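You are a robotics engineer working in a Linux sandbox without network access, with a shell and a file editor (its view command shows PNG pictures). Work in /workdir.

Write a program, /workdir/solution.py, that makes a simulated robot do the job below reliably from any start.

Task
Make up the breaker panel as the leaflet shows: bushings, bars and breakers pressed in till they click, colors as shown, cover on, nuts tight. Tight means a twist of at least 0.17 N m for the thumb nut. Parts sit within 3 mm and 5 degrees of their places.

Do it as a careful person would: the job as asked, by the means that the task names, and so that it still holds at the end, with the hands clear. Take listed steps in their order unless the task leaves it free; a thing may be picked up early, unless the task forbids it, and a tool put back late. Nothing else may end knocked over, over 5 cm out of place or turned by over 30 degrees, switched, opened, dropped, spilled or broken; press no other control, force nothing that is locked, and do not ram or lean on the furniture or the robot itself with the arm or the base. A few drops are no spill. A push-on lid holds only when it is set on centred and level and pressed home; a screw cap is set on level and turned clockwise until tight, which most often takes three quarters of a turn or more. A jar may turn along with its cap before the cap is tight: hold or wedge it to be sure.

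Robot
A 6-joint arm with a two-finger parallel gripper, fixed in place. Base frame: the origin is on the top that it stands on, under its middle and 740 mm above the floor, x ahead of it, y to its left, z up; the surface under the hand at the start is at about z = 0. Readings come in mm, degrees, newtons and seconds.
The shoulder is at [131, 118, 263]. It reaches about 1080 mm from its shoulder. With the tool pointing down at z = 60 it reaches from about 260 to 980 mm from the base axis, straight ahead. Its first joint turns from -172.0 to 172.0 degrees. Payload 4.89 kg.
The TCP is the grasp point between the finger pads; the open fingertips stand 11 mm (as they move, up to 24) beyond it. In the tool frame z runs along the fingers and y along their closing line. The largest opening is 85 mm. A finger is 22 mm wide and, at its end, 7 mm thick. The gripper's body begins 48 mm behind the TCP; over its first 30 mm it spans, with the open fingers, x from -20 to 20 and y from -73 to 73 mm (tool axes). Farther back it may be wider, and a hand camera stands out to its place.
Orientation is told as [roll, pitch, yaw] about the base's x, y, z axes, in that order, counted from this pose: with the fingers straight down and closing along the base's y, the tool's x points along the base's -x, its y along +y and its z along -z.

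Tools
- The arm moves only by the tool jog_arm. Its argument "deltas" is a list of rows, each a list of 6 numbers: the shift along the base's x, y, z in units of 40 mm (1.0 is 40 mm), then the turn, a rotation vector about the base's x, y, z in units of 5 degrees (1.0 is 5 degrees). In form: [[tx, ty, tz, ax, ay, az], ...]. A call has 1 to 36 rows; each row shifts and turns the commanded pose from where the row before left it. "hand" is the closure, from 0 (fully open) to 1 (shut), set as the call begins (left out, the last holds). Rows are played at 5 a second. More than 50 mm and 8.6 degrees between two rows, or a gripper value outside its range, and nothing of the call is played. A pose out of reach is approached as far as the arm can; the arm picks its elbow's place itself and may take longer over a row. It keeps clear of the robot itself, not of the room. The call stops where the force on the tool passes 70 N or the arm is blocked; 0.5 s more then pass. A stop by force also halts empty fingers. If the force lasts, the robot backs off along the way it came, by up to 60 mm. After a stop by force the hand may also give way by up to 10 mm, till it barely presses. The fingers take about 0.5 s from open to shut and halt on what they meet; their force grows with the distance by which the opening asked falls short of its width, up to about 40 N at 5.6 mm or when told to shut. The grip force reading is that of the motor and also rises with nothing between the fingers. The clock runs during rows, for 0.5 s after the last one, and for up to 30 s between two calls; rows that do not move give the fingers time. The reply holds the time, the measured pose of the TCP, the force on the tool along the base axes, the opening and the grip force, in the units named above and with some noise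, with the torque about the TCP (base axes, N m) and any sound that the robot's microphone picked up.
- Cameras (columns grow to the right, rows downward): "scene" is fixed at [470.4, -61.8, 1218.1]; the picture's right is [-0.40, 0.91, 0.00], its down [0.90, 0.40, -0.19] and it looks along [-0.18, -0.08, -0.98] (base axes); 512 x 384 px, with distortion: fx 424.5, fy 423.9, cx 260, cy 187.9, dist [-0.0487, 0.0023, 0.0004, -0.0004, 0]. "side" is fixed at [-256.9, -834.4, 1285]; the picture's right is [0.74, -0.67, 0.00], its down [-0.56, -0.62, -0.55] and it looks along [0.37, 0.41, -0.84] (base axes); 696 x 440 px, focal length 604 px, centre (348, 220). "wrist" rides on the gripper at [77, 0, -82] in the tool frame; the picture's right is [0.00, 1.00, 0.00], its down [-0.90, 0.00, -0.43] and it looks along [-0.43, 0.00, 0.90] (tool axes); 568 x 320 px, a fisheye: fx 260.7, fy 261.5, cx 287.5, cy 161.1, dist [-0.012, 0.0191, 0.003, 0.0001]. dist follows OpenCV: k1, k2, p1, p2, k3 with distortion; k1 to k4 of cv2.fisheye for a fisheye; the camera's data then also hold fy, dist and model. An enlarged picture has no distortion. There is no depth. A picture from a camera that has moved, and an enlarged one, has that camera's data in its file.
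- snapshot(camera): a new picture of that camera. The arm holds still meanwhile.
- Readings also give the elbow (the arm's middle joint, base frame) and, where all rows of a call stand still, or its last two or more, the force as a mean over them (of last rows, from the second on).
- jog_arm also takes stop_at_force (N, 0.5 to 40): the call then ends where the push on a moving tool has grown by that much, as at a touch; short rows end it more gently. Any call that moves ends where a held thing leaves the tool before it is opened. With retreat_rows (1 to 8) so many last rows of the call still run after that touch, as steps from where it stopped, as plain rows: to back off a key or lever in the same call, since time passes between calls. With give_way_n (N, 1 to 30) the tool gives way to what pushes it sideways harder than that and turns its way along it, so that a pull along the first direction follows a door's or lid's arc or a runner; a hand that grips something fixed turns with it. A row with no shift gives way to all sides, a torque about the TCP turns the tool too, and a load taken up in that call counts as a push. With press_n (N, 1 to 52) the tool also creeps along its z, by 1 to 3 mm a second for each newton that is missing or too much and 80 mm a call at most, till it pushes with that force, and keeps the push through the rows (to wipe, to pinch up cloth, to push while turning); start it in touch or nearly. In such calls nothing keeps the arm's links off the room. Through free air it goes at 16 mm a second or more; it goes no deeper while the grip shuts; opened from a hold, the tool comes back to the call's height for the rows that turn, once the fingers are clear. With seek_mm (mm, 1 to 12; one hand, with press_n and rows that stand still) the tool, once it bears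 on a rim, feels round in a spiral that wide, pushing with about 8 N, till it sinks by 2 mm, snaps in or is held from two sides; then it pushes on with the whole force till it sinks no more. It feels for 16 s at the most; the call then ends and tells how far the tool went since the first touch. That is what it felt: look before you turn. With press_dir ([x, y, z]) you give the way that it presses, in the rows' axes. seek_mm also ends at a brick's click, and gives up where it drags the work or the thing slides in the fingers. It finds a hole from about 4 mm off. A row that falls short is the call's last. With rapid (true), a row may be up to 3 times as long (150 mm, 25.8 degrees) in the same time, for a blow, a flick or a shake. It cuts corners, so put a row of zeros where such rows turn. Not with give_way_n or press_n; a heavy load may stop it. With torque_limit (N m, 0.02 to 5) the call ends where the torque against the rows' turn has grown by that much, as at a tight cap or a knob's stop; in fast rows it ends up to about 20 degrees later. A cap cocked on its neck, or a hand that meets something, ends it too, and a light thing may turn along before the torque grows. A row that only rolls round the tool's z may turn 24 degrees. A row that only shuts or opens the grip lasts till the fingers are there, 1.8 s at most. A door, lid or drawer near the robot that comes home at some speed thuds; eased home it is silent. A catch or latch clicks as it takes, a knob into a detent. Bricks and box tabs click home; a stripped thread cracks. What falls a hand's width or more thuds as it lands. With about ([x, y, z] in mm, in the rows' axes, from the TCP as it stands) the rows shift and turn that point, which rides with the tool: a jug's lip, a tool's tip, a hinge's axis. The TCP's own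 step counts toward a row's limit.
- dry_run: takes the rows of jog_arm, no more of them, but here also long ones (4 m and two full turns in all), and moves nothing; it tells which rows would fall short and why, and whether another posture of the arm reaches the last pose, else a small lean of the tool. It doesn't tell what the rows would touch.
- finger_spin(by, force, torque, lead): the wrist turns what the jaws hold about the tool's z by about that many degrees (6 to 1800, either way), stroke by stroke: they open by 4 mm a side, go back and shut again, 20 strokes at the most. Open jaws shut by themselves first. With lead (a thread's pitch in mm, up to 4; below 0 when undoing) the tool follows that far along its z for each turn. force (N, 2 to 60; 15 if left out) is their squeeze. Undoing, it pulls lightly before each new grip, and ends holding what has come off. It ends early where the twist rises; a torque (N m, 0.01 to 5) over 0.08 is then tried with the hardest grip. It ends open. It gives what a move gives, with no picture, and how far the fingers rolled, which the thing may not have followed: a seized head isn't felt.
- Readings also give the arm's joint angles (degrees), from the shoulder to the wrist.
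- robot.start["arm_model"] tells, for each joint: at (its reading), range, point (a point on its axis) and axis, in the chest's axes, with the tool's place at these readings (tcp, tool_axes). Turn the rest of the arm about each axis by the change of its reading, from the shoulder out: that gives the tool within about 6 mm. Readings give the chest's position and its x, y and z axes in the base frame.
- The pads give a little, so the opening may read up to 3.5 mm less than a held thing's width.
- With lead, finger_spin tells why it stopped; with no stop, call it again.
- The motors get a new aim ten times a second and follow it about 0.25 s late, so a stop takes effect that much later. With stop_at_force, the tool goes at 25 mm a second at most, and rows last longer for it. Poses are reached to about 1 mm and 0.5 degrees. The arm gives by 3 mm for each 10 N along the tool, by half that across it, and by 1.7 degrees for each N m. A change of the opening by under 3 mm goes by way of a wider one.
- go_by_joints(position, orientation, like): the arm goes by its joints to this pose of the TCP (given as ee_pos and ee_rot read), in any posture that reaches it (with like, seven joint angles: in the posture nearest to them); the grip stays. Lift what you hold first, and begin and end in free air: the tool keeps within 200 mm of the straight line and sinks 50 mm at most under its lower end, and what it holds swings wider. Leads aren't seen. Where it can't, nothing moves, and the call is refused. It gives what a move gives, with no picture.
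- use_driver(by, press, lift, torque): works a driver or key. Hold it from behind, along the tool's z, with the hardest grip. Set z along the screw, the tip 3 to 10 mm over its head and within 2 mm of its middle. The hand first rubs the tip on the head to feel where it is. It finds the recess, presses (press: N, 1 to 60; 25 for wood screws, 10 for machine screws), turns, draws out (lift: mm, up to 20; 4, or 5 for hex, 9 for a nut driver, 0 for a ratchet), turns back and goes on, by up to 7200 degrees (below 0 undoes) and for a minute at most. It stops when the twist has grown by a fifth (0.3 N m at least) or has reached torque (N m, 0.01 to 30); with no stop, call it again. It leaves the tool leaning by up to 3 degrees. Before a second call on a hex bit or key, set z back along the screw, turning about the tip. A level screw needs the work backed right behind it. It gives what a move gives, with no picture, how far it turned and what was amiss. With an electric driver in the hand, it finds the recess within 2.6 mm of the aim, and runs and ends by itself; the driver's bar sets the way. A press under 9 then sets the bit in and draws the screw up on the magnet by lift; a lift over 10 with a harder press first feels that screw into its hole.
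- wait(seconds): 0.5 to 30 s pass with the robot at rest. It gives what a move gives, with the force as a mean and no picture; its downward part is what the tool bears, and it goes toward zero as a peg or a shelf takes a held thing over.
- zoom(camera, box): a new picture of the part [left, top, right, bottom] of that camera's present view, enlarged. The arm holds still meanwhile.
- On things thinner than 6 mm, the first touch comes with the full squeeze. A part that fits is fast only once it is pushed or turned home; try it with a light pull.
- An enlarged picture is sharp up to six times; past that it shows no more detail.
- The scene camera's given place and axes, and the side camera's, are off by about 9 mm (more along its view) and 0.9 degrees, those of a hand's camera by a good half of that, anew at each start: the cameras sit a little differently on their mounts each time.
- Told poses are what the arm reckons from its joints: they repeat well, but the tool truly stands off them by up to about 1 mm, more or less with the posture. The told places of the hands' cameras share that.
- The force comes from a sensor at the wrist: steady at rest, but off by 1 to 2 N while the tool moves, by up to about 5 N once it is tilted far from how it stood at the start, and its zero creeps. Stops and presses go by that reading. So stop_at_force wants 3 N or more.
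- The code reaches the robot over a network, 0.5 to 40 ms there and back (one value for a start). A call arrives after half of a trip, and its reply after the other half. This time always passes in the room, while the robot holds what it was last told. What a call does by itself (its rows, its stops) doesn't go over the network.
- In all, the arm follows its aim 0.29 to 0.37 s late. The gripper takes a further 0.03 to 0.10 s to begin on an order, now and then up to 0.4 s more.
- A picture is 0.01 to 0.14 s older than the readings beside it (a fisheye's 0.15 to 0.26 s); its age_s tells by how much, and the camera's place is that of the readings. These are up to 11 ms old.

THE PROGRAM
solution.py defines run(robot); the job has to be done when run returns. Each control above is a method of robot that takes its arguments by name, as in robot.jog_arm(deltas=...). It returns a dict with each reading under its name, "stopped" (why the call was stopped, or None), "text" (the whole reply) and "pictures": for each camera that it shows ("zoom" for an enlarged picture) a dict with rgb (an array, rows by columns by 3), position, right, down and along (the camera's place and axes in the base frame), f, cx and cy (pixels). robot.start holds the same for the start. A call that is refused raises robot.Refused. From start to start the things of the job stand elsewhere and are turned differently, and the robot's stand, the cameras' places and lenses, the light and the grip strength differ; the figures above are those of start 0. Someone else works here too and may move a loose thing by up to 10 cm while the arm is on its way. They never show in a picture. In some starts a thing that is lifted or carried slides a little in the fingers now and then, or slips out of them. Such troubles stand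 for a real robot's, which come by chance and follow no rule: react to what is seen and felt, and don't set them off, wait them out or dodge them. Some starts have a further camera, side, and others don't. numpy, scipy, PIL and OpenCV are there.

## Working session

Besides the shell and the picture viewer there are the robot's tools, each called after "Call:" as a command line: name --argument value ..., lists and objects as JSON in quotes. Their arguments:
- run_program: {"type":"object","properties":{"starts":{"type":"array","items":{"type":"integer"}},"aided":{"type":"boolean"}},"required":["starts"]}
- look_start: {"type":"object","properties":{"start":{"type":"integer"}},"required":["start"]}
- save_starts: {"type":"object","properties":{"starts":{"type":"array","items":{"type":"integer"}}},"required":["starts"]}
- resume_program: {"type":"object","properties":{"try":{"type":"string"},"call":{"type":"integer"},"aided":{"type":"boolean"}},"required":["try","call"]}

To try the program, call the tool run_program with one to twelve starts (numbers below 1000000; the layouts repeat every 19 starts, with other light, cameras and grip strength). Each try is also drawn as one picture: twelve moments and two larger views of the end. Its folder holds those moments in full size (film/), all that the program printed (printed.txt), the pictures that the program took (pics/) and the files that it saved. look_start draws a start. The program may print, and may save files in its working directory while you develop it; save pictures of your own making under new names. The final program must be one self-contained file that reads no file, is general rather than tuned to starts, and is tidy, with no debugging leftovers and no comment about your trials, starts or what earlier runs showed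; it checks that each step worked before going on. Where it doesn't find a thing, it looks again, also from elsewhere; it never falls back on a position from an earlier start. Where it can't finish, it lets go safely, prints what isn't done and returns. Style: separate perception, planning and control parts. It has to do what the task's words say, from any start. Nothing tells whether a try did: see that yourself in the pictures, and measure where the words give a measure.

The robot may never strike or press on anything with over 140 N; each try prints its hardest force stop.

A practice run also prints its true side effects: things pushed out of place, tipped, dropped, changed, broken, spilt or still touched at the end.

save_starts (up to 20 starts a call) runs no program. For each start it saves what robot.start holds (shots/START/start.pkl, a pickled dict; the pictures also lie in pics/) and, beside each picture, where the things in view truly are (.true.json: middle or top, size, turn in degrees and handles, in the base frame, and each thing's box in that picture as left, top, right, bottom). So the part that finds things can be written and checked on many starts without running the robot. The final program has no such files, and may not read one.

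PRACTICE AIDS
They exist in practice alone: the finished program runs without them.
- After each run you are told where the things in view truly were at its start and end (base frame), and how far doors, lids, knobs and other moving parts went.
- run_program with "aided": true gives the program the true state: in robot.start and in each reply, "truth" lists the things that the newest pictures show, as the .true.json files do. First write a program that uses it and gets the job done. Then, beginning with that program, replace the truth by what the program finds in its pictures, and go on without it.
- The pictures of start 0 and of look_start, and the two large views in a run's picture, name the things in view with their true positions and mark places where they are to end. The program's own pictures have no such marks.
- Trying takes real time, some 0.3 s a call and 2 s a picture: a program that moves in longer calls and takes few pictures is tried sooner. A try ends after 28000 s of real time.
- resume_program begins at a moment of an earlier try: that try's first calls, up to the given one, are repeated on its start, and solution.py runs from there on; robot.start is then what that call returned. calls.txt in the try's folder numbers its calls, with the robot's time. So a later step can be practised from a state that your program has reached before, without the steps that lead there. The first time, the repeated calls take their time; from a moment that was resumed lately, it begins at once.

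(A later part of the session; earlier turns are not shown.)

```bash
cd /workdir; ls; ls runs | tail -30; wc -l src/*; cat src/a_geometry.py src/b_models.py
```

```text
ba.py
ba2.py
build.py
cal0.npy
cal0f.npy
collect.py
dev.py
e1.py
e2.py
e3.py
e4.py
e5.py
e6.py
finemodel.py
harness.py
kin.py
lf.py
lib0.py
meas.py
mech.py
mont.py
off.py
pics
probe.py
runs
shots
solution.py
src
start0
t.py
t2.py
t3.py
v
002_start1
003_start0
004_start0
005_start0
006_start0
007_start0
008_start0
009_start11
009_start13
009_start2
009_start7
010_start4
011_start13
011_start7
012_start7
013_start7
014_start7
015_start7
016_start7
017_start7
018_start7
019_start7
020_start7
  165 src/a_geometry.py
  173 src/b_models.py
  398 src/c_perception.py
  208 src/d_planning.py
  141 src/e_control.py
  249 src/f_job.py
 1334 total
"""Assemble the kitchen breaker panel from its leaflet.

The parts of this file: geometry, models, perception, planning, control, the job.
Lengths are in mm, angles in degrees, forces in N; poses are 4 x 4 matrices in the base frame.
"""
import itertools
from dataclasses import dataclass, field

import cv2
import numpy as np
from scipy.optimize import least_squares
from scipy.spatial.transform import Rotation, Slerp


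# ======================================================================================
# Geometry
# ======================================================================================

TOOL_DOWN = np.diag([-1.0, 1.0, -1.0, 1.0])
UP = np.array([0.0, 0.0, 1.0])


def shift(x=0.0, y=0.0, z=0.0):
    pose = np.eye(4)
    pose[:3, 3] = x, y, z
    return pose


def turn(axes, degrees):
    pose = np.eye(4)
    pose[:3, :3] = Rotation.from_euler(axes, degrees, degrees=True).as_matrix()
    return pose


def nudge(six):
    """Pose from a shift and a rotation vector."""
    pose = shift(*six[:3])
    pose[:3, :3] = Rotation.from_rotvec(six[3:], degrees=True).as_matrix()
    return pose


def inverse(pose):
    return np.linalg.inv(pose)


def apply(pose, points):
    return np.asarray(points, float) @ pose[:3, :3].T + pose[:3, 3]


def raised(pose, dz):
    return shift(z=dz) @ pose


def heading(pose):
    return float(np.degrees(np.arctan2(pose[1, 0], pose[0, 0])))


def tilt(pose):
    return float(np.degrees(np.arccos(np.clip(pose[2, 2], -1, 1))))


def wrap(degrees):
    return (degrees + 180.0) % 360.0 - 180.0


def difference(start, goal):
    """Shift and rotation vector, along the base axes, that lead from one pose to another."""
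    spin = Rotation.from_matrix(goal[:3, :3] @ start[:3, :3].T).as_rotvec(degrees=True)
    return np.r_[goal[:3, 3] - start[:3, 3], spin]


def apart(first, second):
    """Distance and angle between two poses."""
    step = difference(first, second)
    return float(np.linalg.norm(step[:3])), float(np.linalg.norm(step[3:]))


def unit(vectors):
    return vectors / np.maximum(np.linalg.norm(vectors, axis=-1, keepdims=True), 1e-9)


def lattice(xs, ys, zs):
    return np.array(list(itertools.product(np.atleast_1d(xs), np.atleast_1d(ys), np.atleast_1d(zs))), float)


class Shape:
    """A rigid thing: solid boxes and drums, the edges that a camera sees, and patches of known look."""

    def __init__(self, spacing=3.0):
        self.spacing = spacing
        self.boxes, self.drums, self.patches = [], [], []
        self.points, self.tangents = np.zeros((0, 3)), np.zeros((0, 3))

    def line(self, start, end):
        start, end = np.array(start, float), np.array(end, float)
        count = max(2, int(np.linalg.norm(end - start) / self.spacing + 0.37))
        share = (np.arange(count)[:, None] + 1.0) / (count + 1)
        self.points = np.vstack([self.points, start + share * (end - start)])
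        self.tangents = np.vstack([self.tangents, np.tile(unit(end - start), (count, 1))])
        return self

    def frame(self, xs, ys, z):
        for x in xs:
            self.line((x, ys[0], z), (x, ys[1], z))
        for y in ys:
            self.line((xs[0], y, z), (xs[1], y, z))
        return self

    def ring(self, radius, z, centre=(0.0, 0.0)):
        angles = np.linspace(0, 2 * np.pi, max(12, int(8 * radius / self.spacing + 0.37)), endpoint=False)
        cos, sin, zero = np.cos(angles), np.sin(angles), np.zeros_like(angles)
        self.points = np.vstack([self.points, np.c_[centre[0] + radius * cos, centre[1] + radius * sin, zero + z]])
        self.tangents = np.vstack([self.tangents, np.c_[-sin, cos, zero]])
        return self

    def box(self, xs, ys, zs):
        self.boxes.append(np.array([xs, ys, zs], float).T)
        for x, y in itertools.product(xs, ys):
            self.line((x, y, zs[0]), (x, y, zs[1]))
        return self.frame(xs, ys, zs[0]).frame(xs, ys, zs[1])

    def drum(self, radius, zs):
        self.drums.append((radius, *zs))
        return self.ring(radius, zs[0]).ring(radius, zs[1])

    def patch(self, look, points):
        self.patches.append((look, np.asarray(points, float)))
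        return self

    def hides(self, points, eye, slack=0.3):
        """Which points have this shape between themselves and the eye (all in the shape's frame)."""
        rays = eye - points
        rays = np.where(np.abs(rays) < 1e-9, 1e-9, rays)
        hidden = np.zeros(len(points), bool)
        for low, high in self.boxes:
            first, second = (low + slack - points) / rays, (high - slack - points) / rays
            enter, leave = np.minimum(first, second).max(1), np.maximum(first, second).min(1)
            hidden |= np.maximum(enter, 0) < np.minimum(leave, 1)
        for radius, bottom, top in self.drums:
            first, second = (bottom + slack - points[:, 2]) / rays[:, 2], (top - slack - points[:, 2]) / rays[:, 2]
            enter, leave = np.maximum(np.minimum(first, second), 0), np.minimum(np.maximum(first, second), 1)
            nearest = -(points[:, :2] * rays[:, :2]).sum(1) / (rays[:, :2] ** 2).sum(1)
            nearest = np.minimum(np.maximum(nearest, enter), leave)
            miss = np.linalg.norm(points[:, :2] + nearest[:, None] * rays[:, :2], axis=1)
            hidden |= (enter < leave) & (miss < radius - slack)
        return hidden

    def outline(self, eye):
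        """Edge points and their directions that are in view from the eye, with the drums' flanks."""
        flanks = Shape(self.spacing / 2)
        for radius, bottom, top in self.drums:
            if np.hypot(*eye[:2]) > 2 * radius:
                spread = np.arccos(radius / np.hypot(*eye[:2]))
                for angle in np.arctan2(eye[1], eye[0]) + np.array([spread, -spread]):
                    x, y = radius * np.cos(angle), radius * np.sin(angle)
                    flanks.line((x, y, bottom), (x, y, top))
        points, tangents = np.vstack([self.points, flanks.points]), np.vstack([self.tangents, flanks.tangents])
        seen = ~self.hides(points, eye) & (np.abs((unit(eye - points) * tangents).sum(1)) < 0.95)
        return points[seen], tangents[seen]

    def corners(self):
        """Points that span the shape."""
        spans = [lattice(*box.T) for box in self.boxes]
        spans += [Shape().ring(r, bottom).ring(r, top).points for r, bottom, top in self.drums]
        return np.vstack(spans)


# ======================================================================================
# Models: the parts, the panel, the leaflet and the gripper, each in its own frame
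# ======================================================================================

@dataclass(eq=False)
class Kind:
    """A sort of part. Its origin is the middle of its underside, its axes are the panel's once it is fitted."""
    name: str
    family: str
    shape: Shape
    period: float           # it looks the same after this turn about z; 0 for a round part
    grip_width: float
    grip_height: float      # of the fingertips over the underside
    grip_offset: float = 0.0
    slots: int = 0

    def headings(self, step):
        return np.arange(0.0, self.period or step, step)

    @property
    def bounds(self):
        corners = self.shape.corners()
        return np.array([corners.min(0), corners.max(0)])

    @property
    def radius(self):
        return float(np.linalg.norm(self.shape.corners()[:, :2], axis=1).max())


@dataclass(eq=False)
class Part:
    kind: Kind
    pose: np.ndarray
    score: float = 1.0

    @property
    def middle(self):
        return apply(self.pose, self.kind.bounds.mean(0))

    def overlaps(self, other):
        """Whether the middle of either lies over the other."""
        for one, two in ((self, other), (other, self)):
            (low, high), point = one.kind.bounds, apply(inverse(one.pose), two.middle)
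            if np.all((point[:2] > low[:2] - 5) & (point[:2] < high[:2] + 5)):
                return True
        return False


def bushing(name, colour, radius):
    shape = Shape(2.0).drum(radius - 1.5, (0, 8)).drum(radius + 2, (8, 11)).drum(radius, (11, 21.3))
    shape.ring(radius - 4.1, 22).patch(colour, Shape(8).ring(radius - 2, 22).points)
    shape.patch("not " + colour, lattice([-2, 2], [-2, 2], 22)).patch("not " + colour, Shape(12).ring(radius + 14, 22).points)
    return Kind(name, "bushing", shape, 0, 2 * radius, 13.0)


def thumb_nut():
    shape = Shape(2.0).drum(11.2, (3.5, 14.6)).ring(3.2, 15).patch("gold", Shape(6).ring(7.5, 15).points)
    shape.patch("pit", [[0, 0, 15]]).patch("not gold", Shape(12).ring(23, 15).points)
    return Kind("thumb nut", "nut", shape, 0, 22.4, 6.5)


def bar(name, base_look):
    screws = np.linspace(-43, 43, 8)
    shape = Shape(2.5).box((-8, 8), (-55, 55), (0, 13)).box((-4.75, 4.75), (-51, 51), (13, 21))
    for y in screws:
        shape.line((-3.3, y, 22), (3.3, y, 22))
    shape.patch("ink", lattice([-1, 1], screws, 22)).patch("not ink", lattice(0, screws[1:] - 6.1, 22))
    shape.patch("not dark", lattice(0, screws[1:] - 6.1, 22)).patch("not ink", lattice(0, [-67.5, -55.5, 55.5, 67.5], 22))
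    shape.patch(base_look, lattice([-6.5, 6.5], screws, 13))
    return Kind(name, "bar", shape, 180, 9.5, 15.5)


def breaker(colour, slots):
    half = 12.5 * slots - 0.4
    shape = Shape(3.0).box((-37.5, 37.5), (-half, half), (0, 51)).box((-22.3, 22.3), (-half, half), (51, 63))
    shape.box((3, 11), (6.1 - half, half - 6.1), (63, 74))
    screws = [0.0] if slots == 1 else [-12.5, 12.5]
    for y in screws:
        shape.ring(2.9, 53, (-30.7, y))
    across = np.linspace(3.5 - half, half - 3.5, 1 + slots)
    ends = np.vstack([lattice([-35, -26, 27, 34], across, 51), lattice(7, across / 3, 74)])
    shape.patch(colour, lattice([-21, -2, 0], across, 63)).patch(colour, lattice([15, 21], across, 63))
    shape.patch("dull", ends).patch("not chalk", ends).patch("near spot", lattice(-30.7, screws, 53))
    shape.patch("near ink" if colour in ("yellow", "white") else "near chalk", lattice([-15, -10], [-5, 0, 5], 63))
    if colour != "slate":
        shape.patch("not " + colour, ends)
    return Kind("main breaker" if colour == "slate" else colour + " breaker", "breaker", shape, 360, 44.6, 54.5, slots=slots)


def panel_cover():
    shape = Shape(6.0).frame((-100, 114), (-167, 167), 2).frame((-23, 23), (-140, 140), 2)
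    shape.boxes.append(np.array([[-100, -167, 0], [114, 167, 2]], float))
    shape.frame((61.5, 91.3), (-150, -61), 2).frame((-89.5, -39), (45, 156), 2)
    shape.box((35, 45), (-30, 30), (2, 22)).box((-45, -35), (-30, 30), (2, 22))
    shape.ring(3.3, 2, (0, STUD_Y)).ring(3.3, 2, (0, -STUD_Y))
    shape.patch("yellow", lattice([65, 88], [-146, -105, -65], 2)).patch("dull", lattice([-40, 40], [-26, 0, 26], 22))
    shape.patch("light", lattice([-86, -42], [49, 100, 152], 2))
    shape.patch("not yellow", [[56, -105, 2], [97, -105, 2], [76, -156, 2], [76, -55, 2]])
    return Kind("cover", "cover", shape, 360, 10.0, 5.0, grip_offset=40.0)


# The panel's origin is on the table, midway between its studs; x points to the row of holes.
FLOOR_Z, DECK_Z, RIM_Z, COVER_Z, STUD_TOP_Z, STUD_Y = 20.0, 27.0, 82.0, 84.7, 100.0, 153.0
SLOT_Y = 127.0 - 25.4 * np.arange(11)
HOLES = [(74.0, y) for y in (115.0, 50.0, -8.0, -66.0, -124.0)]
BAR_SEATS = [(-69.0, 72.0), (-69.0, -72.0)]
DIGITS = np.c_[[-20.5, -20.15, -19.9, -20.1, -19.85, -20.05, -18.85, -20.05, -20.0, -20.25, -20.5],
               SLOT_Y + [0.4, 0.15, -0.1, -0.1, 0.35, 0.45, 0.2, 0.25, 0.15, -0.2, 0.3], np.full(11, 26.7)]
PANEL_SOLIDS = [((-97, -95), (-165, 165), (0, RIM_Z)), ((109, 111), (-165, 165), (0, RIM_Z)),
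                ((-97, 111), (163, 165), (0, RIM_Z)), ((-97, 111), (-165, -163), (0, RIM_Z)),
                ((-108, 122), (-177, 177), (0, FLOOR_Z)), ((-43, 43), (-144, 144), (0, 35)),
                ((-12, 12), (145, 163), (70, 83)), ((-12, 12), (-163, -145), (70, 83)),
                ((-3, 3), (150, 156), (RIM_Z, STUD_TOP_Z)), ((-3, 3), (-156, -150), (RIM_Z, STUD_TOP_Z))]

FEEDER_BUSHING, CABLE_BUSHING = bushing("feeder bushing", "blue", 15.0), bushing("cable bushing", "red", 12.0)
NEUTRAL_BAR, GROUND_BAR = bar("neutral bar", "not near green"), bar("ground bar", "near green")
BREAKERS = {colour: breaker(colour, slots) for colour, slots in
            (("slate", 2), ("red", 2), ("yellow", 1), ("blue", 1), ("white", 1), ("green", 1))}
COVER, NUT = panel_cover(), thumb_nut()


def panel_shape():
    shape = Shape(8.0)
    for solid in PANEL_SOLIDS:
        shape.box(*solid)
    shape.patch("near chalk", DIGITS).patch("dark", lattice([-33, -4, 6], SLOT_Y[::2], DECK_Z))
    return shape.patch("near copper", lattice(24, SLOT_Y, 41))


PANEL = panel_shape()

# The leaflet's x runs up the sheet from the table, its y to the left; it leans back on a stand.
LEAFLET_LEAN = turn("y", -60.0)
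LEAFLET_VIEW_MIDDLE = np.array([51.0, -101.4, 0.0])
LEAFLET_SLOTS = lattice(45.5, -101.4 + SLOT_Y * 0.2945, 0)


def leaflet_shape():
    shape = Shape(5.0).frame((16.5, 85), (-154.2, -48.7), 0).frame((42.5, 55.5), (-142.5, -60.2), 0)
    shape.frame((66.5, 75.5), (-145.7, -118.7), 0).frame((23, 37.5), (-87.7, -55.7), 0)
    shape.ring(3.6, 0, (49, -56.2)).ring(3.6, 0, (49, -146.5))
    shape.boxes.append(np.array([[0, -210, -8], [306, 210, 0]], float))
    shape.patch("near yellow", lattice(71, [-141, -132, -123], 0))
    shape.patch("not light", np.vstack([lattice(22, [-148, -125, -100], 0), lattice(79, [-110, -85, -55], 0),
                                        lattice([50, 71], [110, 130], 0), lattice(228, [115, 150, 180], 0)]))
    return shape.patch("light", np.vstack([lattice([22, 50, 79], [-190, -163, -40, 25, 180], 0),
                                           lattice(290, [-60, -130, -200], 0)]))


LEAFLET = leaflet_shape()

CAMERA_IN_TOOL = np.array([[0, -0.9035, -0.4286, 77], [1, 0, 0, 0], [0, -0.4286, 0.9035, -81.6], [0, 0, 0, 1]])
CAMERA_HOUSING = Shape(12.0).box((38, 106), (-16, 16), (-120, -78))
PEDESTAL = Shape(20.0).box((-130, 155), (-220, 130), (68, 102))


def fingertip_reach(opening):
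    """How far the fingertips stand beyond the TCP."""
    return float(np.interp(opening, [17, 25, 34.5, 42.5, 55, 68.5, 77, 85], [24.2, 23.9, 23, 22.2, 19.7, 16.6, 13.7, 10.7]))


def gripper_shape(opening):
    tip, shape = fingertip_reach(opening), Shape(7.0)
    steps = [(11, 0, 7, 0, 37.5), (7.5, 7, 13.5, 6, 38), (14, 0, 24, 36, 41), (14, 5, 33, 41, 47),
             (14, 5, 42, 47, 55), (14, 5, 56, 55, 72)]
    for side, (half, inner, outer, low, high) in itertools.product((-1, 1), steps):
        across = sorted(side * min(opening / 2 + depth, 73) for depth in (inner, outer))
        shape.box((-half, half), across, (tip - high, tip - low))
    shape.spacing = 14.0
    shape.box((-14, 14), (-73, 73), (-92, -55)).box((-20, 20), (-42, 42), (-100, -48))
    return shape.box((-38, 38), (-38, 38), (-160, -100)).box((-56, -28), (-19, 19), (-122, -82))
```

```bash
cd /workdir; cat src/c_perception.py
```

```text
# ======================================================================================
# Perception
# ======================================================================================

def ramp(values, start, end):
    return np.clip((values - start) / (end - start), 0, 1).astype(np.float32)


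@dataclass
class Lens:
    """What is learned about the hand camera: how it sits on its mount, and the colour that it gives the table."""
    mount: np.ndarray = field(default_factory=lambda: np.eye(4))
    white: np.ndarray = field(default_factory=lambda: np.full(3, 150.0))

    def balance(self, views):
        pixels = np.vstack([view.rgb[::4, ::4].reshape(-1, 3) for view in views]).astype(float)
        brightness = pixels.mean(1)
        low, high = np.percentile(brightness, [65, 90])
        self.white = np.median(pixels[(brightness >= low) & (brightness <= high)], axis=0)


class View:
    """An enlarged picture of the hand camera, with the things that stand in its way."""

    def __init__(self, picture, lens, distance, screens=()):
        self.rgb, self.lens, self.screens = picture["rgb"], lens, list(screens)
        self.focal, self.middle = picture["f"], np.array([picture["cx"], picture["cy"]]) - 0.5
        self.pixels_per_mm = self.focal / distance
        self.told = shift(*picture["position"])
        self.told[:3, :3] = Rotation.from_matrix(np.c_[picture["right"], picture["down"], picture["along"]]).as_matrix()
        self.cache = {}

    @property
    def pose(self):
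        return self.told @ self.lens.mount

    @property
    def eye(self):
        return self.pose[:3, 3]

    def matrix(self):
        optics = np.array([[self.focal, 0, self.middle[0]], [0, self.focal, self.middle[1]], [0, 0, 1]])
        return optics @ inverse(self.pose)[:3]

    def project(self, points):
        matrix = self.matrix()
        image = points @ matrix[:, :3].T + matrix[:, 3]
        return image[..., :2] / np.maximum(image[..., 2:], 1e-3)

    def screen(self, shape, pose):
        self.screens.append((shape, pose))
        self.cache.pop("weights", None)

    def sees(self, points):
        pixels = self.project(points)
        seen = np.all((pixels > 4) & (pixels < np.array(self.rgb.shape[1::-1]) - 5), axis=1)
        for shape, pose in self.screens:
            local = inverse(pose)
            seen &= ~shape.hides(apply(local, points), apply(local, self.eye), slack=-1.5)
        return seen

    def weights(self):
        """How much each pixel counts: most where it looks straight down, nothing where a screen covers it."""
        if "weights" not in self.cache:
            rows, columns = np.indices(self.rgb.shape[:2])
            rays = unit(np.dstack([columns - self.middle[0], rows - self.middle[1], np.full(rows.shape, self.focal)]))
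            weights = (np.clip(-rays @ self.pose[2, :3], 0, 1) ** 10).astype(np.float32)
            for shape, pose in self.screens:
                for low, high in shape.boxes:
                    corners = apply(pose, lattice(*np.c_[low - 2, high + 2]))
                    corners = np.vstack([(1 - s) * corners[:, None] + s * corners for s in np.linspace(0, 1, 9)]).reshape(-1, 3)
                    corners = corners[apply(inverse(self.pose), corners)[:, 2] > 12]
                    if len(corners) > 2:
                        cv2.fillConvexPoly(weights, cv2.convexHull(self.project(corners).astype(np.int32)), 0)
            self.cache["weights"] = weights
        return self.cache["weights"]

    def kernel(self, size):
        return cv2.getStructuringElement(cv2.MORPH_ELLIPSE, (max(3, int(size * self.pixels_per_mm) | 1),) * 2)

    def look(self, name):
        """For each pixel, how far (0 to 1) it has the named look."""
        if name.startswith("not "):
            return 1 - self.look(name[4:])
        if name not in self.cache:
            near = name.startswith("near ")
            self.cache[name] = cv2.dilate(self.look(name[5:]), self.kernel(6)) if near else self.judge(name)
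        return self.cache[name]

    def judge(self, name):
        red, green, blue = np.moveaxis(self.rgb.astype(np.float32) / self.lens.white.astype(np.float32), -1, 0)
        most, least = np.maximum(np.maximum(red, green), blue), np.minimum(np.minimum(red, green), blue)

        def excess(amount, start, end):
            return ramp(amount / (np.minimum(most, 0.7) + 0.12), start, end)

        def stands_out(level, size, operation, start, end):
            return ramp(cv2.morphologyEx(np.log(level + 0.15), operation, self.kernel(size)), start, end)

        return {
            "dark": lambda: ramp(most, 0.62, 0.42),
            "dull": lambda: ramp(most, 1.0, 0.55),
            "light": lambda: ramp(least, 0.45, 0.65),
            "white": lambda: ramp(least, 0.55, 0.8),
            "slate": lambda: ramp(most, 1.05, 0.7) * excess(most - least, 0.35, 0.22),
            "red": lambda: excess(red - np.maximum(green, blue), 0.22, 0.38),
            "blue": lambda: excess(blue - red, 0.25, 0.4) * excess(blue - green, 0.08, 0.18),
            "green": lambda: excess(green - np.maximum(red, blue), 0.05, 0.15),
            "yellow": lambda: excess(np.minimum(red, green) - blue, 0.22, 0.38),
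            "gold": lambda: excess(np.minimum(red, green) - blue, 0.1, 0.22),
            "copper": lambda: excess(red - blue, 0.2, 0.4),
            "chalk": lambda: stands_out(least, 7, cv2.MORPH_TOPHAT, 0.25, 0.6),
            "spot": lambda: stands_out(least, 10, cv2.MORPH_TOPHAT, 0.15, 0.5),
            "pit": lambda: stands_out(most, 10, cv2.MORPH_BLACKHAT, 0.15, 0.5),
            "ink": lambda: cv2.dilate(stands_out(most, 4, cv2.MORPH_BLACKHAT, 0.05, 0.2), self.kernel(1.6)),
        }[name]()

    def smooth(self):
        if "smooth" not in self.cache:
            self.cache["smooth"] = cv2.GaussianBlur(np.log(self.rgb / self.lens.white + 0.15).astype(np.float32), (0, 0), 1.0)
        return self.cache["smooth"]

    def grain(self):
        """The direction of the edges near each pixel, as cosine and sine of the doubled angle."""
        if "grain" not in self.cache:
            across, down = (cv2.Sobel(self.smooth(), -1, *order) / 8 for order in ((1, 0), (0, 1)))
            power = (across ** 2 + down ** 2).sum(2) + 0.02 ** 2
            both = np.dstack([(across ** 2 - down ** 2).sum(2) / power, 2 * (across * down).sum(2) / power])
            self.cache["grain"] = cv2.GaussianBlur(both, (0, 0), 0.4 * self.pixels_per_mm)
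        return self.cache["grain"]

    @staticmethod
    def sample(image, pixels):
        flat = pixels.reshape(pixels.shape[0], -1, 2).astype(np.float32)
        values = cv2.remap(image, flat[..., 0], flat[..., 1], cv2.INTER_LINEAR, borderMode=cv2.BORDER_REPLICATE)
        return values.reshape(pixels.shape[:-1] + image.shape[2:])

    def normals(self, points, tangents):
        along = unit(self.project(points + 0.1 * tangents) - self.project(points))
        return np.c_[-along[:, 1], along[:, 0]]

    def edges(self, points, tangents, reach):
        """For each outline point the edge found beside it: its pixel, its normal and how far it is to be trusted."""
        pixels, normals = self.project(points), self.normals(points, tangents)
        reach = max(1.5, reach * self.pixels_per_mm)
        steps = np.arange(-reach - 1, reach + 1.01, 0.5)
        along = np.c_[normals[:, 1], -normals[:, 0]][:, None, None] * np.array([-2, 0, 2])[:, None]
        profile = self.sample(self.smooth(), pixels[:, None, None] + normals[:, None, None] * steps[:, None, None] + along).mean(2)
        slope, steps = np.linalg.norm(profile[:, 2:] - profile[:, :-2], axis=-1), steps[1:-1]
        peak = (slope[:, 1:-1] >= slope[:, 2:]) & (slope[:, 1:-1] > slope[:, :-2])
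        merit = np.sqrt(slope[:, 1:-1]) * peak * np.exp(-(steps[1:-1] / reach) ** 2)
        rows, best = np.arange(len(pixels)), merit.argmax(1) + 1
        before, top, after = (slope[rows, best + k] for k in (-1, 0, 1))
        offset = steps[best] + 0.25 * (before - after) / np.minimum(before - 2 * top + after, -1e-6)
        return pixels + normals * np.clip(offset, -reach, reach)[:, None], normals, ramp(top, 0.015, 0.08) * (merit.max(1) > 0)


class Plan:
    """Views laid over each other as seen from above, to search for things by their patches."""
    MARGIN = 260.0

    def __init__(self, views, middle, reach, cell):
        self.views, self.cell, self.layers = views, cell, {}
        self.pad, self.size = int(self.MARGIN / cell), int(2 * reach / cell) + 1
        self.corner = np.asarray(middle[:2], float) - (self.size // 2) * cell

    def layer(self, look, z):
        if (look, z) not in self.layers:
            start, side = self.corner - self.pad * self.cell, self.size + 2 * self.pad
            plane = np.array([[0, self.cell, start[0]], [self.cell, 0, start[1]], [0, 0, z], [0, 0, 1]])
            total = np.zeros((side, side, 2), np.float32)
            for view in self.views:
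                both = np.dstack([view.look(look) * view.weights(), view.weights()])
                both = cv2.blur(both, (int(self.cell * view.pixels_per_mm) | 1,) * 2)
                total += cv2.warpPerspective(both, view.matrix() @ plane, (side, side), flags=cv2.INTER_LINEAR | cv2.WARP_INVERSE_MAP)
            self.layers[look, z] = (total[..., 0] + 3e-4) / (total[..., 1] + 1e-3)
        return self.layers[look, z]

    def search(self, shape, rest, headings, count=1, spacing=20.0):
        """The likeliest poses, with their scores, of a shape that rests as given and may be shifted and turned."""
        best, best_heading = np.zeros((2, self.size, self.size), np.float32)
        for angle in headings:
            score = np.ones_like(best)
            for look, points in shape.patches:
                total = np.zeros_like(best)
                for x, y, z in apply(turn("z", angle) @ rest, points):
                    row, column = self.pad + round(x / self.cell), self.pad + round(y / self.cell)
                    total += self.layer(look, round(z))[row:row + self.size, column:column + self.size]
                score *= total / len(points)
            best_heading[score > best] = angle
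            np.maximum(best, score, out=best)
        found = []
        for _ in range(count):
            row, column = np.unravel_index(best.argmax(), best.shape)
            x, y = self.corner + self.cell * np.array([row, column])
            found.append((float(best[row, column]), shift(x, y) @ turn("z", best_heading[row, column]) @ rest))
            cv2.circle(best, (int(column), int(row)), int(spacing / self.cell), 0, -1)
        return found


def visible_outline(view, shape, pose):
    points, tangents = shape.outline(apply(inverse(pose), view.eye))
    points, tangents = apply(pose, points), tangents @ pose[:3, :3].T
    seen = view.sees(points)
    return points[seen], tangents[seen]


def fit_outline(views, shape, guess, frame, spans):
    """Move a shape till its outline lies on the pictures' edges. Returns its pose and the share of edges that agree.

    spans tells how far it may be shifted along and turned about the axes of the frame.
    """
    spans, local = np.array(spans, float), inverse(frame)
    size = np.linalg.norm(apply(local @ guess, shape.points), axis=1).mean()
    grain_step = np.r_[np.full(3, 1.0), np.full(3, np.degrees(1.0 / size))]

    def motion(six):
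        return frame @ nudge(six) @ local

    counts = (spans / grain_step).astype(int)
    shifts = lattice(*(np.arange(-n, n + 1) * step for n, step in zip(counts[:3], grain_step[:3])))
    turns = lattice(*(np.arange(-n, n + 1) * step for n, step in zip(counts[3:], grain_step[3:])))
    scores = np.zeros((len(turns), len(shifts)))
    for view in views:
        points, tangents = visible_outline(view, shape, guess)
        for row, spin in enumerate(turns if len(points) else []):
            move = motion(np.r_[0, 0, 0, spin])
            turned = apply(move, points)
            x, y = view.normals(turned, tangents @ move[:3, :3].T).T
            grain = view.sample(view.grain(), view.project(turned + (shifts @ frame[:3, :3].T)[:, None]))
            scores[row] += grain[..., 0] @ (x * x - y * y) + grain[..., 1] @ (2 * x * y)
    row, column = np.unravel_index(scores.argmax(), scores.shape)
    six = np.r_[shifts[column], turns[row]] * (scores.max() > 0)

    free, agreement = np.flatnonzero(spans), 0.0
    for reach in (2.0, 1.4, 1.0, 0.8, 0.8):
        slopes, misses, agreeing = [np.diag(0.5 / spans[free])], [0.5 * six[free] / spans[free]], []
        for view in views:
            points, tangents = visible_outline(view, shape, motion(six) @ guess)
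            if len(points) < 8:
                continue
            pixels, normals, trust = view.edges(points, tangents, reach)
            unmoved = apply(inverse(motion(six)), points)

            def miss(trial):
                return ((view.project(apply(motion(trial), unmoved)) - pixels) * normals).sum(1) / view.pixels_per_mm

            now = miss(six)
            weight = trust / np.hypot(1, now / (0.3 * reach))
            slopes.append(np.array([(miss(six + 1e-3 * np.eye(6)[k]) - now) / 1e-3 * weight for k in free]).T)
            misses.append(now * weight)
            agreeing.append(trust * (np.abs(now) < max(0.6, 1 / view.pixels_per_mm)))
        if not agreeing:
            return guess, 0.0
        six[free] -= np.linalg.lstsq(np.vstack(slopes), np.concatenate(misses), rcond=None)[0]
        agreement = float(np.concatenate(agreeing).mean())
    return motion(six) @ guess, agreement


def clearest(views, point):
    """The view that looks at a point most nearly from above."""
    return max(views, key=lambda view: view.sample(view.weights(), view.project(point[None, None]))[0, 0])


def likeness(view, shape, pose):
    """How well a shape's patches match a view, from 0 to 1."""
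    return float(np.prod([view.sample(view.look(look), view.project(apply(pose, points))[None]).mean()
                          for look, points in shape.patches]))


def refit(view, kind, guess):
    """The part that lies near a guess on a level surface, scored by its outline and its looks."""
    spans = (5, 14 if kind.family == "bar" else 5, 0, 0, 0, 0 if kind.period == 0 else min(8, 400 / kind.radius))
    pose, agreement = fit_outline([view], kind.shape, guess, guess, spans)
    if 0.35 < agreement < 0.75:
        pose, agreement = fit_outline([view], kind.shape, pose, pose, spans)
    return Part(kind, pose, agreement * likeness(view, kind.shape, pose) ** 0.25)


def find_parts(views, wanted, surface, middle, reach, known=()):
    """The parts that lie within reach of a point: of each wanted kind at most as many as are listed, none on a known one."""
    plan, candidates = Plan(views, middle, reach, float(np.clip(reach / 100, 1.5, 2.5))), []
    for kind in dict.fromkeys(wanted):
        headings = kind.headings(min(7.5, 400 / kind.radius))
        sectors = np.array_split(headings, 4 if kind.period == 360 else 1)
        found = [hit for sector in sectors for hit in plan.search(kind.shape, surface, sector, wanted.count(kind) + 3)]
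        best = max(score for score, _ in found)
        candidates += [refit(clearest(views, pose[:3, 3] + 15 * UP), kind, pose) for score, pose in found if score > max(0.02, 0.2 * best)]
    parts, wanted = [], list(wanted)
    for part in sorted(candidates, key=lambda candidate: -candidate.score):
        if part.score > 0.4 and part.kind in wanted and not any(part.overlaps(other) for other in [*parts, *known]):
            wanted.remove(part.kind)
            parts.append(part)
    return parts


def find_in_hand(view, kind, tool, guess):
    """A held part's pose in the tool's frame; None if the view doesn't show it near the guess."""
    pads, twist = tool @ shift(z=fingertip_reach(kind.grip_width) - 4), 0.9 * bool(kind.period)
    swing = min(6.0, 200 / kind.radius)
    for spans in ((3, 0.9, 3, 0.9, swing, twist), (9, 0.9, 9, 0.9, 4 * swing, twist)):
        pose, agreement = fit_outline([view], kind.shape, tool @ guess, pads, spans)
        if agreement > 0.6:
            return inverse(tool) @ pose
    return None


def find_panel(views):
    """A rough pose of the panel and its score, from the one view that shows it best."""
    found = []
    for view in views:
        foot = view.eye - view.pose[:3, 2] * view.eye[2] / view.pose[2, 2]
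        found += Plan([view], foot, 300, 3).search(PANEL, np.eye(4), np.arange(0, 360, 3))
    return max(found, key=lambda candidate: candidate[0])


def digit_pixels(view, guess):
    """Pairs of a slot's index and the pixel of its number's centre of ink."""
    headings = heading(guess) + np.arange(-6, 6.1, 1.5)
    _, pose = Plan([view], guess[:3, 3], 36, 2).search(PANEL, shift(z=guess[2, 3]), headings)[0]
    window = lattice(np.arange(-8, 8.1, 0.25), np.arange(-9, 9.1, 0.25), 0)
    whiteness, found = (view.rgb / view.lens.white).min(2).astype(np.float32), []
    for index, digit in enumerate(DIGITS):
        centre = apply(pose, digit)
        for _ in range(3):
            points = centre + window @ pose[:3, :3].T
            level = view.sample(whiteness, view.project(points))
            ground, top = np.percentile(level, [40, 97])
            ink = ramp(level, ground + 0.25 * (top - ground), top + 1e-3) + 1e-6
            centre = ink @ points / ink.sum()
        if view.sees(points[::50]).all() and top > 1.8 * ground and 10 < ink.sum() / 16 < 70:
            found.append((index, view.project(centre)))
    return found


def calibrate(views, lens, guess):
    """Fit the camera's mount and the panel's pose to the slot numbers. Returns the pose, or None if they disagree."""
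    sightings = [(view, *pair) for view in views for pair in digit_pixels(view, guess)]
    if len(sightings) < 33:
        return None

    def panel_pose(values):
        return guess @ nudge(np.r_[values[6:9], 0, 0, values[9]])

    def misses(values):
        lens.mount, digits = nudge(values[:6]), apply(panel_pose(values), DIGITS)
        return np.concatenate([(view.project(digits[index]) - pixel) / view.pixels_per_mm for view, index, pixel in sightings])

    values = least_squares(misses, np.zeros(10), loss="cauchy", f_scale=2.0).x
    values = least_squares(misses, values, loss="cauchy", f_scale=0.25).x
    return panel_pose(values) if np.percentile(np.abs(misses(values)), 75) < 0.4 else None


def fit_leaflet(view, guess, spans):
    return fit_outline([view], LEAFLET, guess, shift(*apply(guess, LEAFLET_VIEW_MIDDLE)), spans)


def find_leaflet(views, panel):
    """The score and the pose of the leaflet, which faces the panel from beyond it."""
    found = []
    for view in views:
        plan = Plan([view], apply(panel, [280, 0, 0]), 240, 4)
        score, pose = plan.search(LEAFLET, shift(z=panel[2, 3]) @ LEAFLET_LEAN, heading(panel) + np.arange(-35, 35.1, 2.5))[0]
        if view.sees(apply(pose, LEAFLET.points)).mean() > 0.9:
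            pose, agreement = fit_leaflet(view, pose, (8, 8, 0, 0, 0, 4))
            found.append((agreement * score ** 0.5, pose))
    return max(found, key=lambda candidate: candidate[0], default=(0.0, None))


def read_leaflet(view, guess):
    """The leaflet's pose and the breakers that its picture from above shows, from slot 1 on; None if unclear."""
    pose, agreement = fit_leaflet(view, guess, (10, 10, 0, 0, 0, 4))
    pose, agreement = fit_leaflet(view, pose, (0.9, 0.9, 0.9, 0, 0, 0.5))
    window = lattice(np.linspace(-1.5, 1.5, 5), np.linspace(-1.8, 1.8, 5), 0)

    def colour_at(point):
        return np.median(view.sample(view.rgb, view.project(apply(pose, point + window))), axis=0).astype(float)

    paper = colour_at(LEAFLET_VIEW_MIDDLE + [0, 62, 0])
    colours = []
    for point in LEAFLET_SLOTS:
        red, green, blue = shade = colour_at(point) / paper
        if np.ptp(shade) < 0.3 * shade.max() + 0.03:
            colours.append("white" if shade.max() > 0.55 else "slate")
        elif red == shade.max():
            colours.append("yellow" if green > 0.55 * red else "red")
        else:
            colours.append("blue" if blue > green else "green")
    order = []
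    while colours:
        kind = BREAKERS[colours[0]]
        if agreement < 0.5 or colours[:kind.slots] != [colours[0]] * kind.slots:
            return None
        order.append(kind)
        del colours[:kind.slots]
    return pose, order
```

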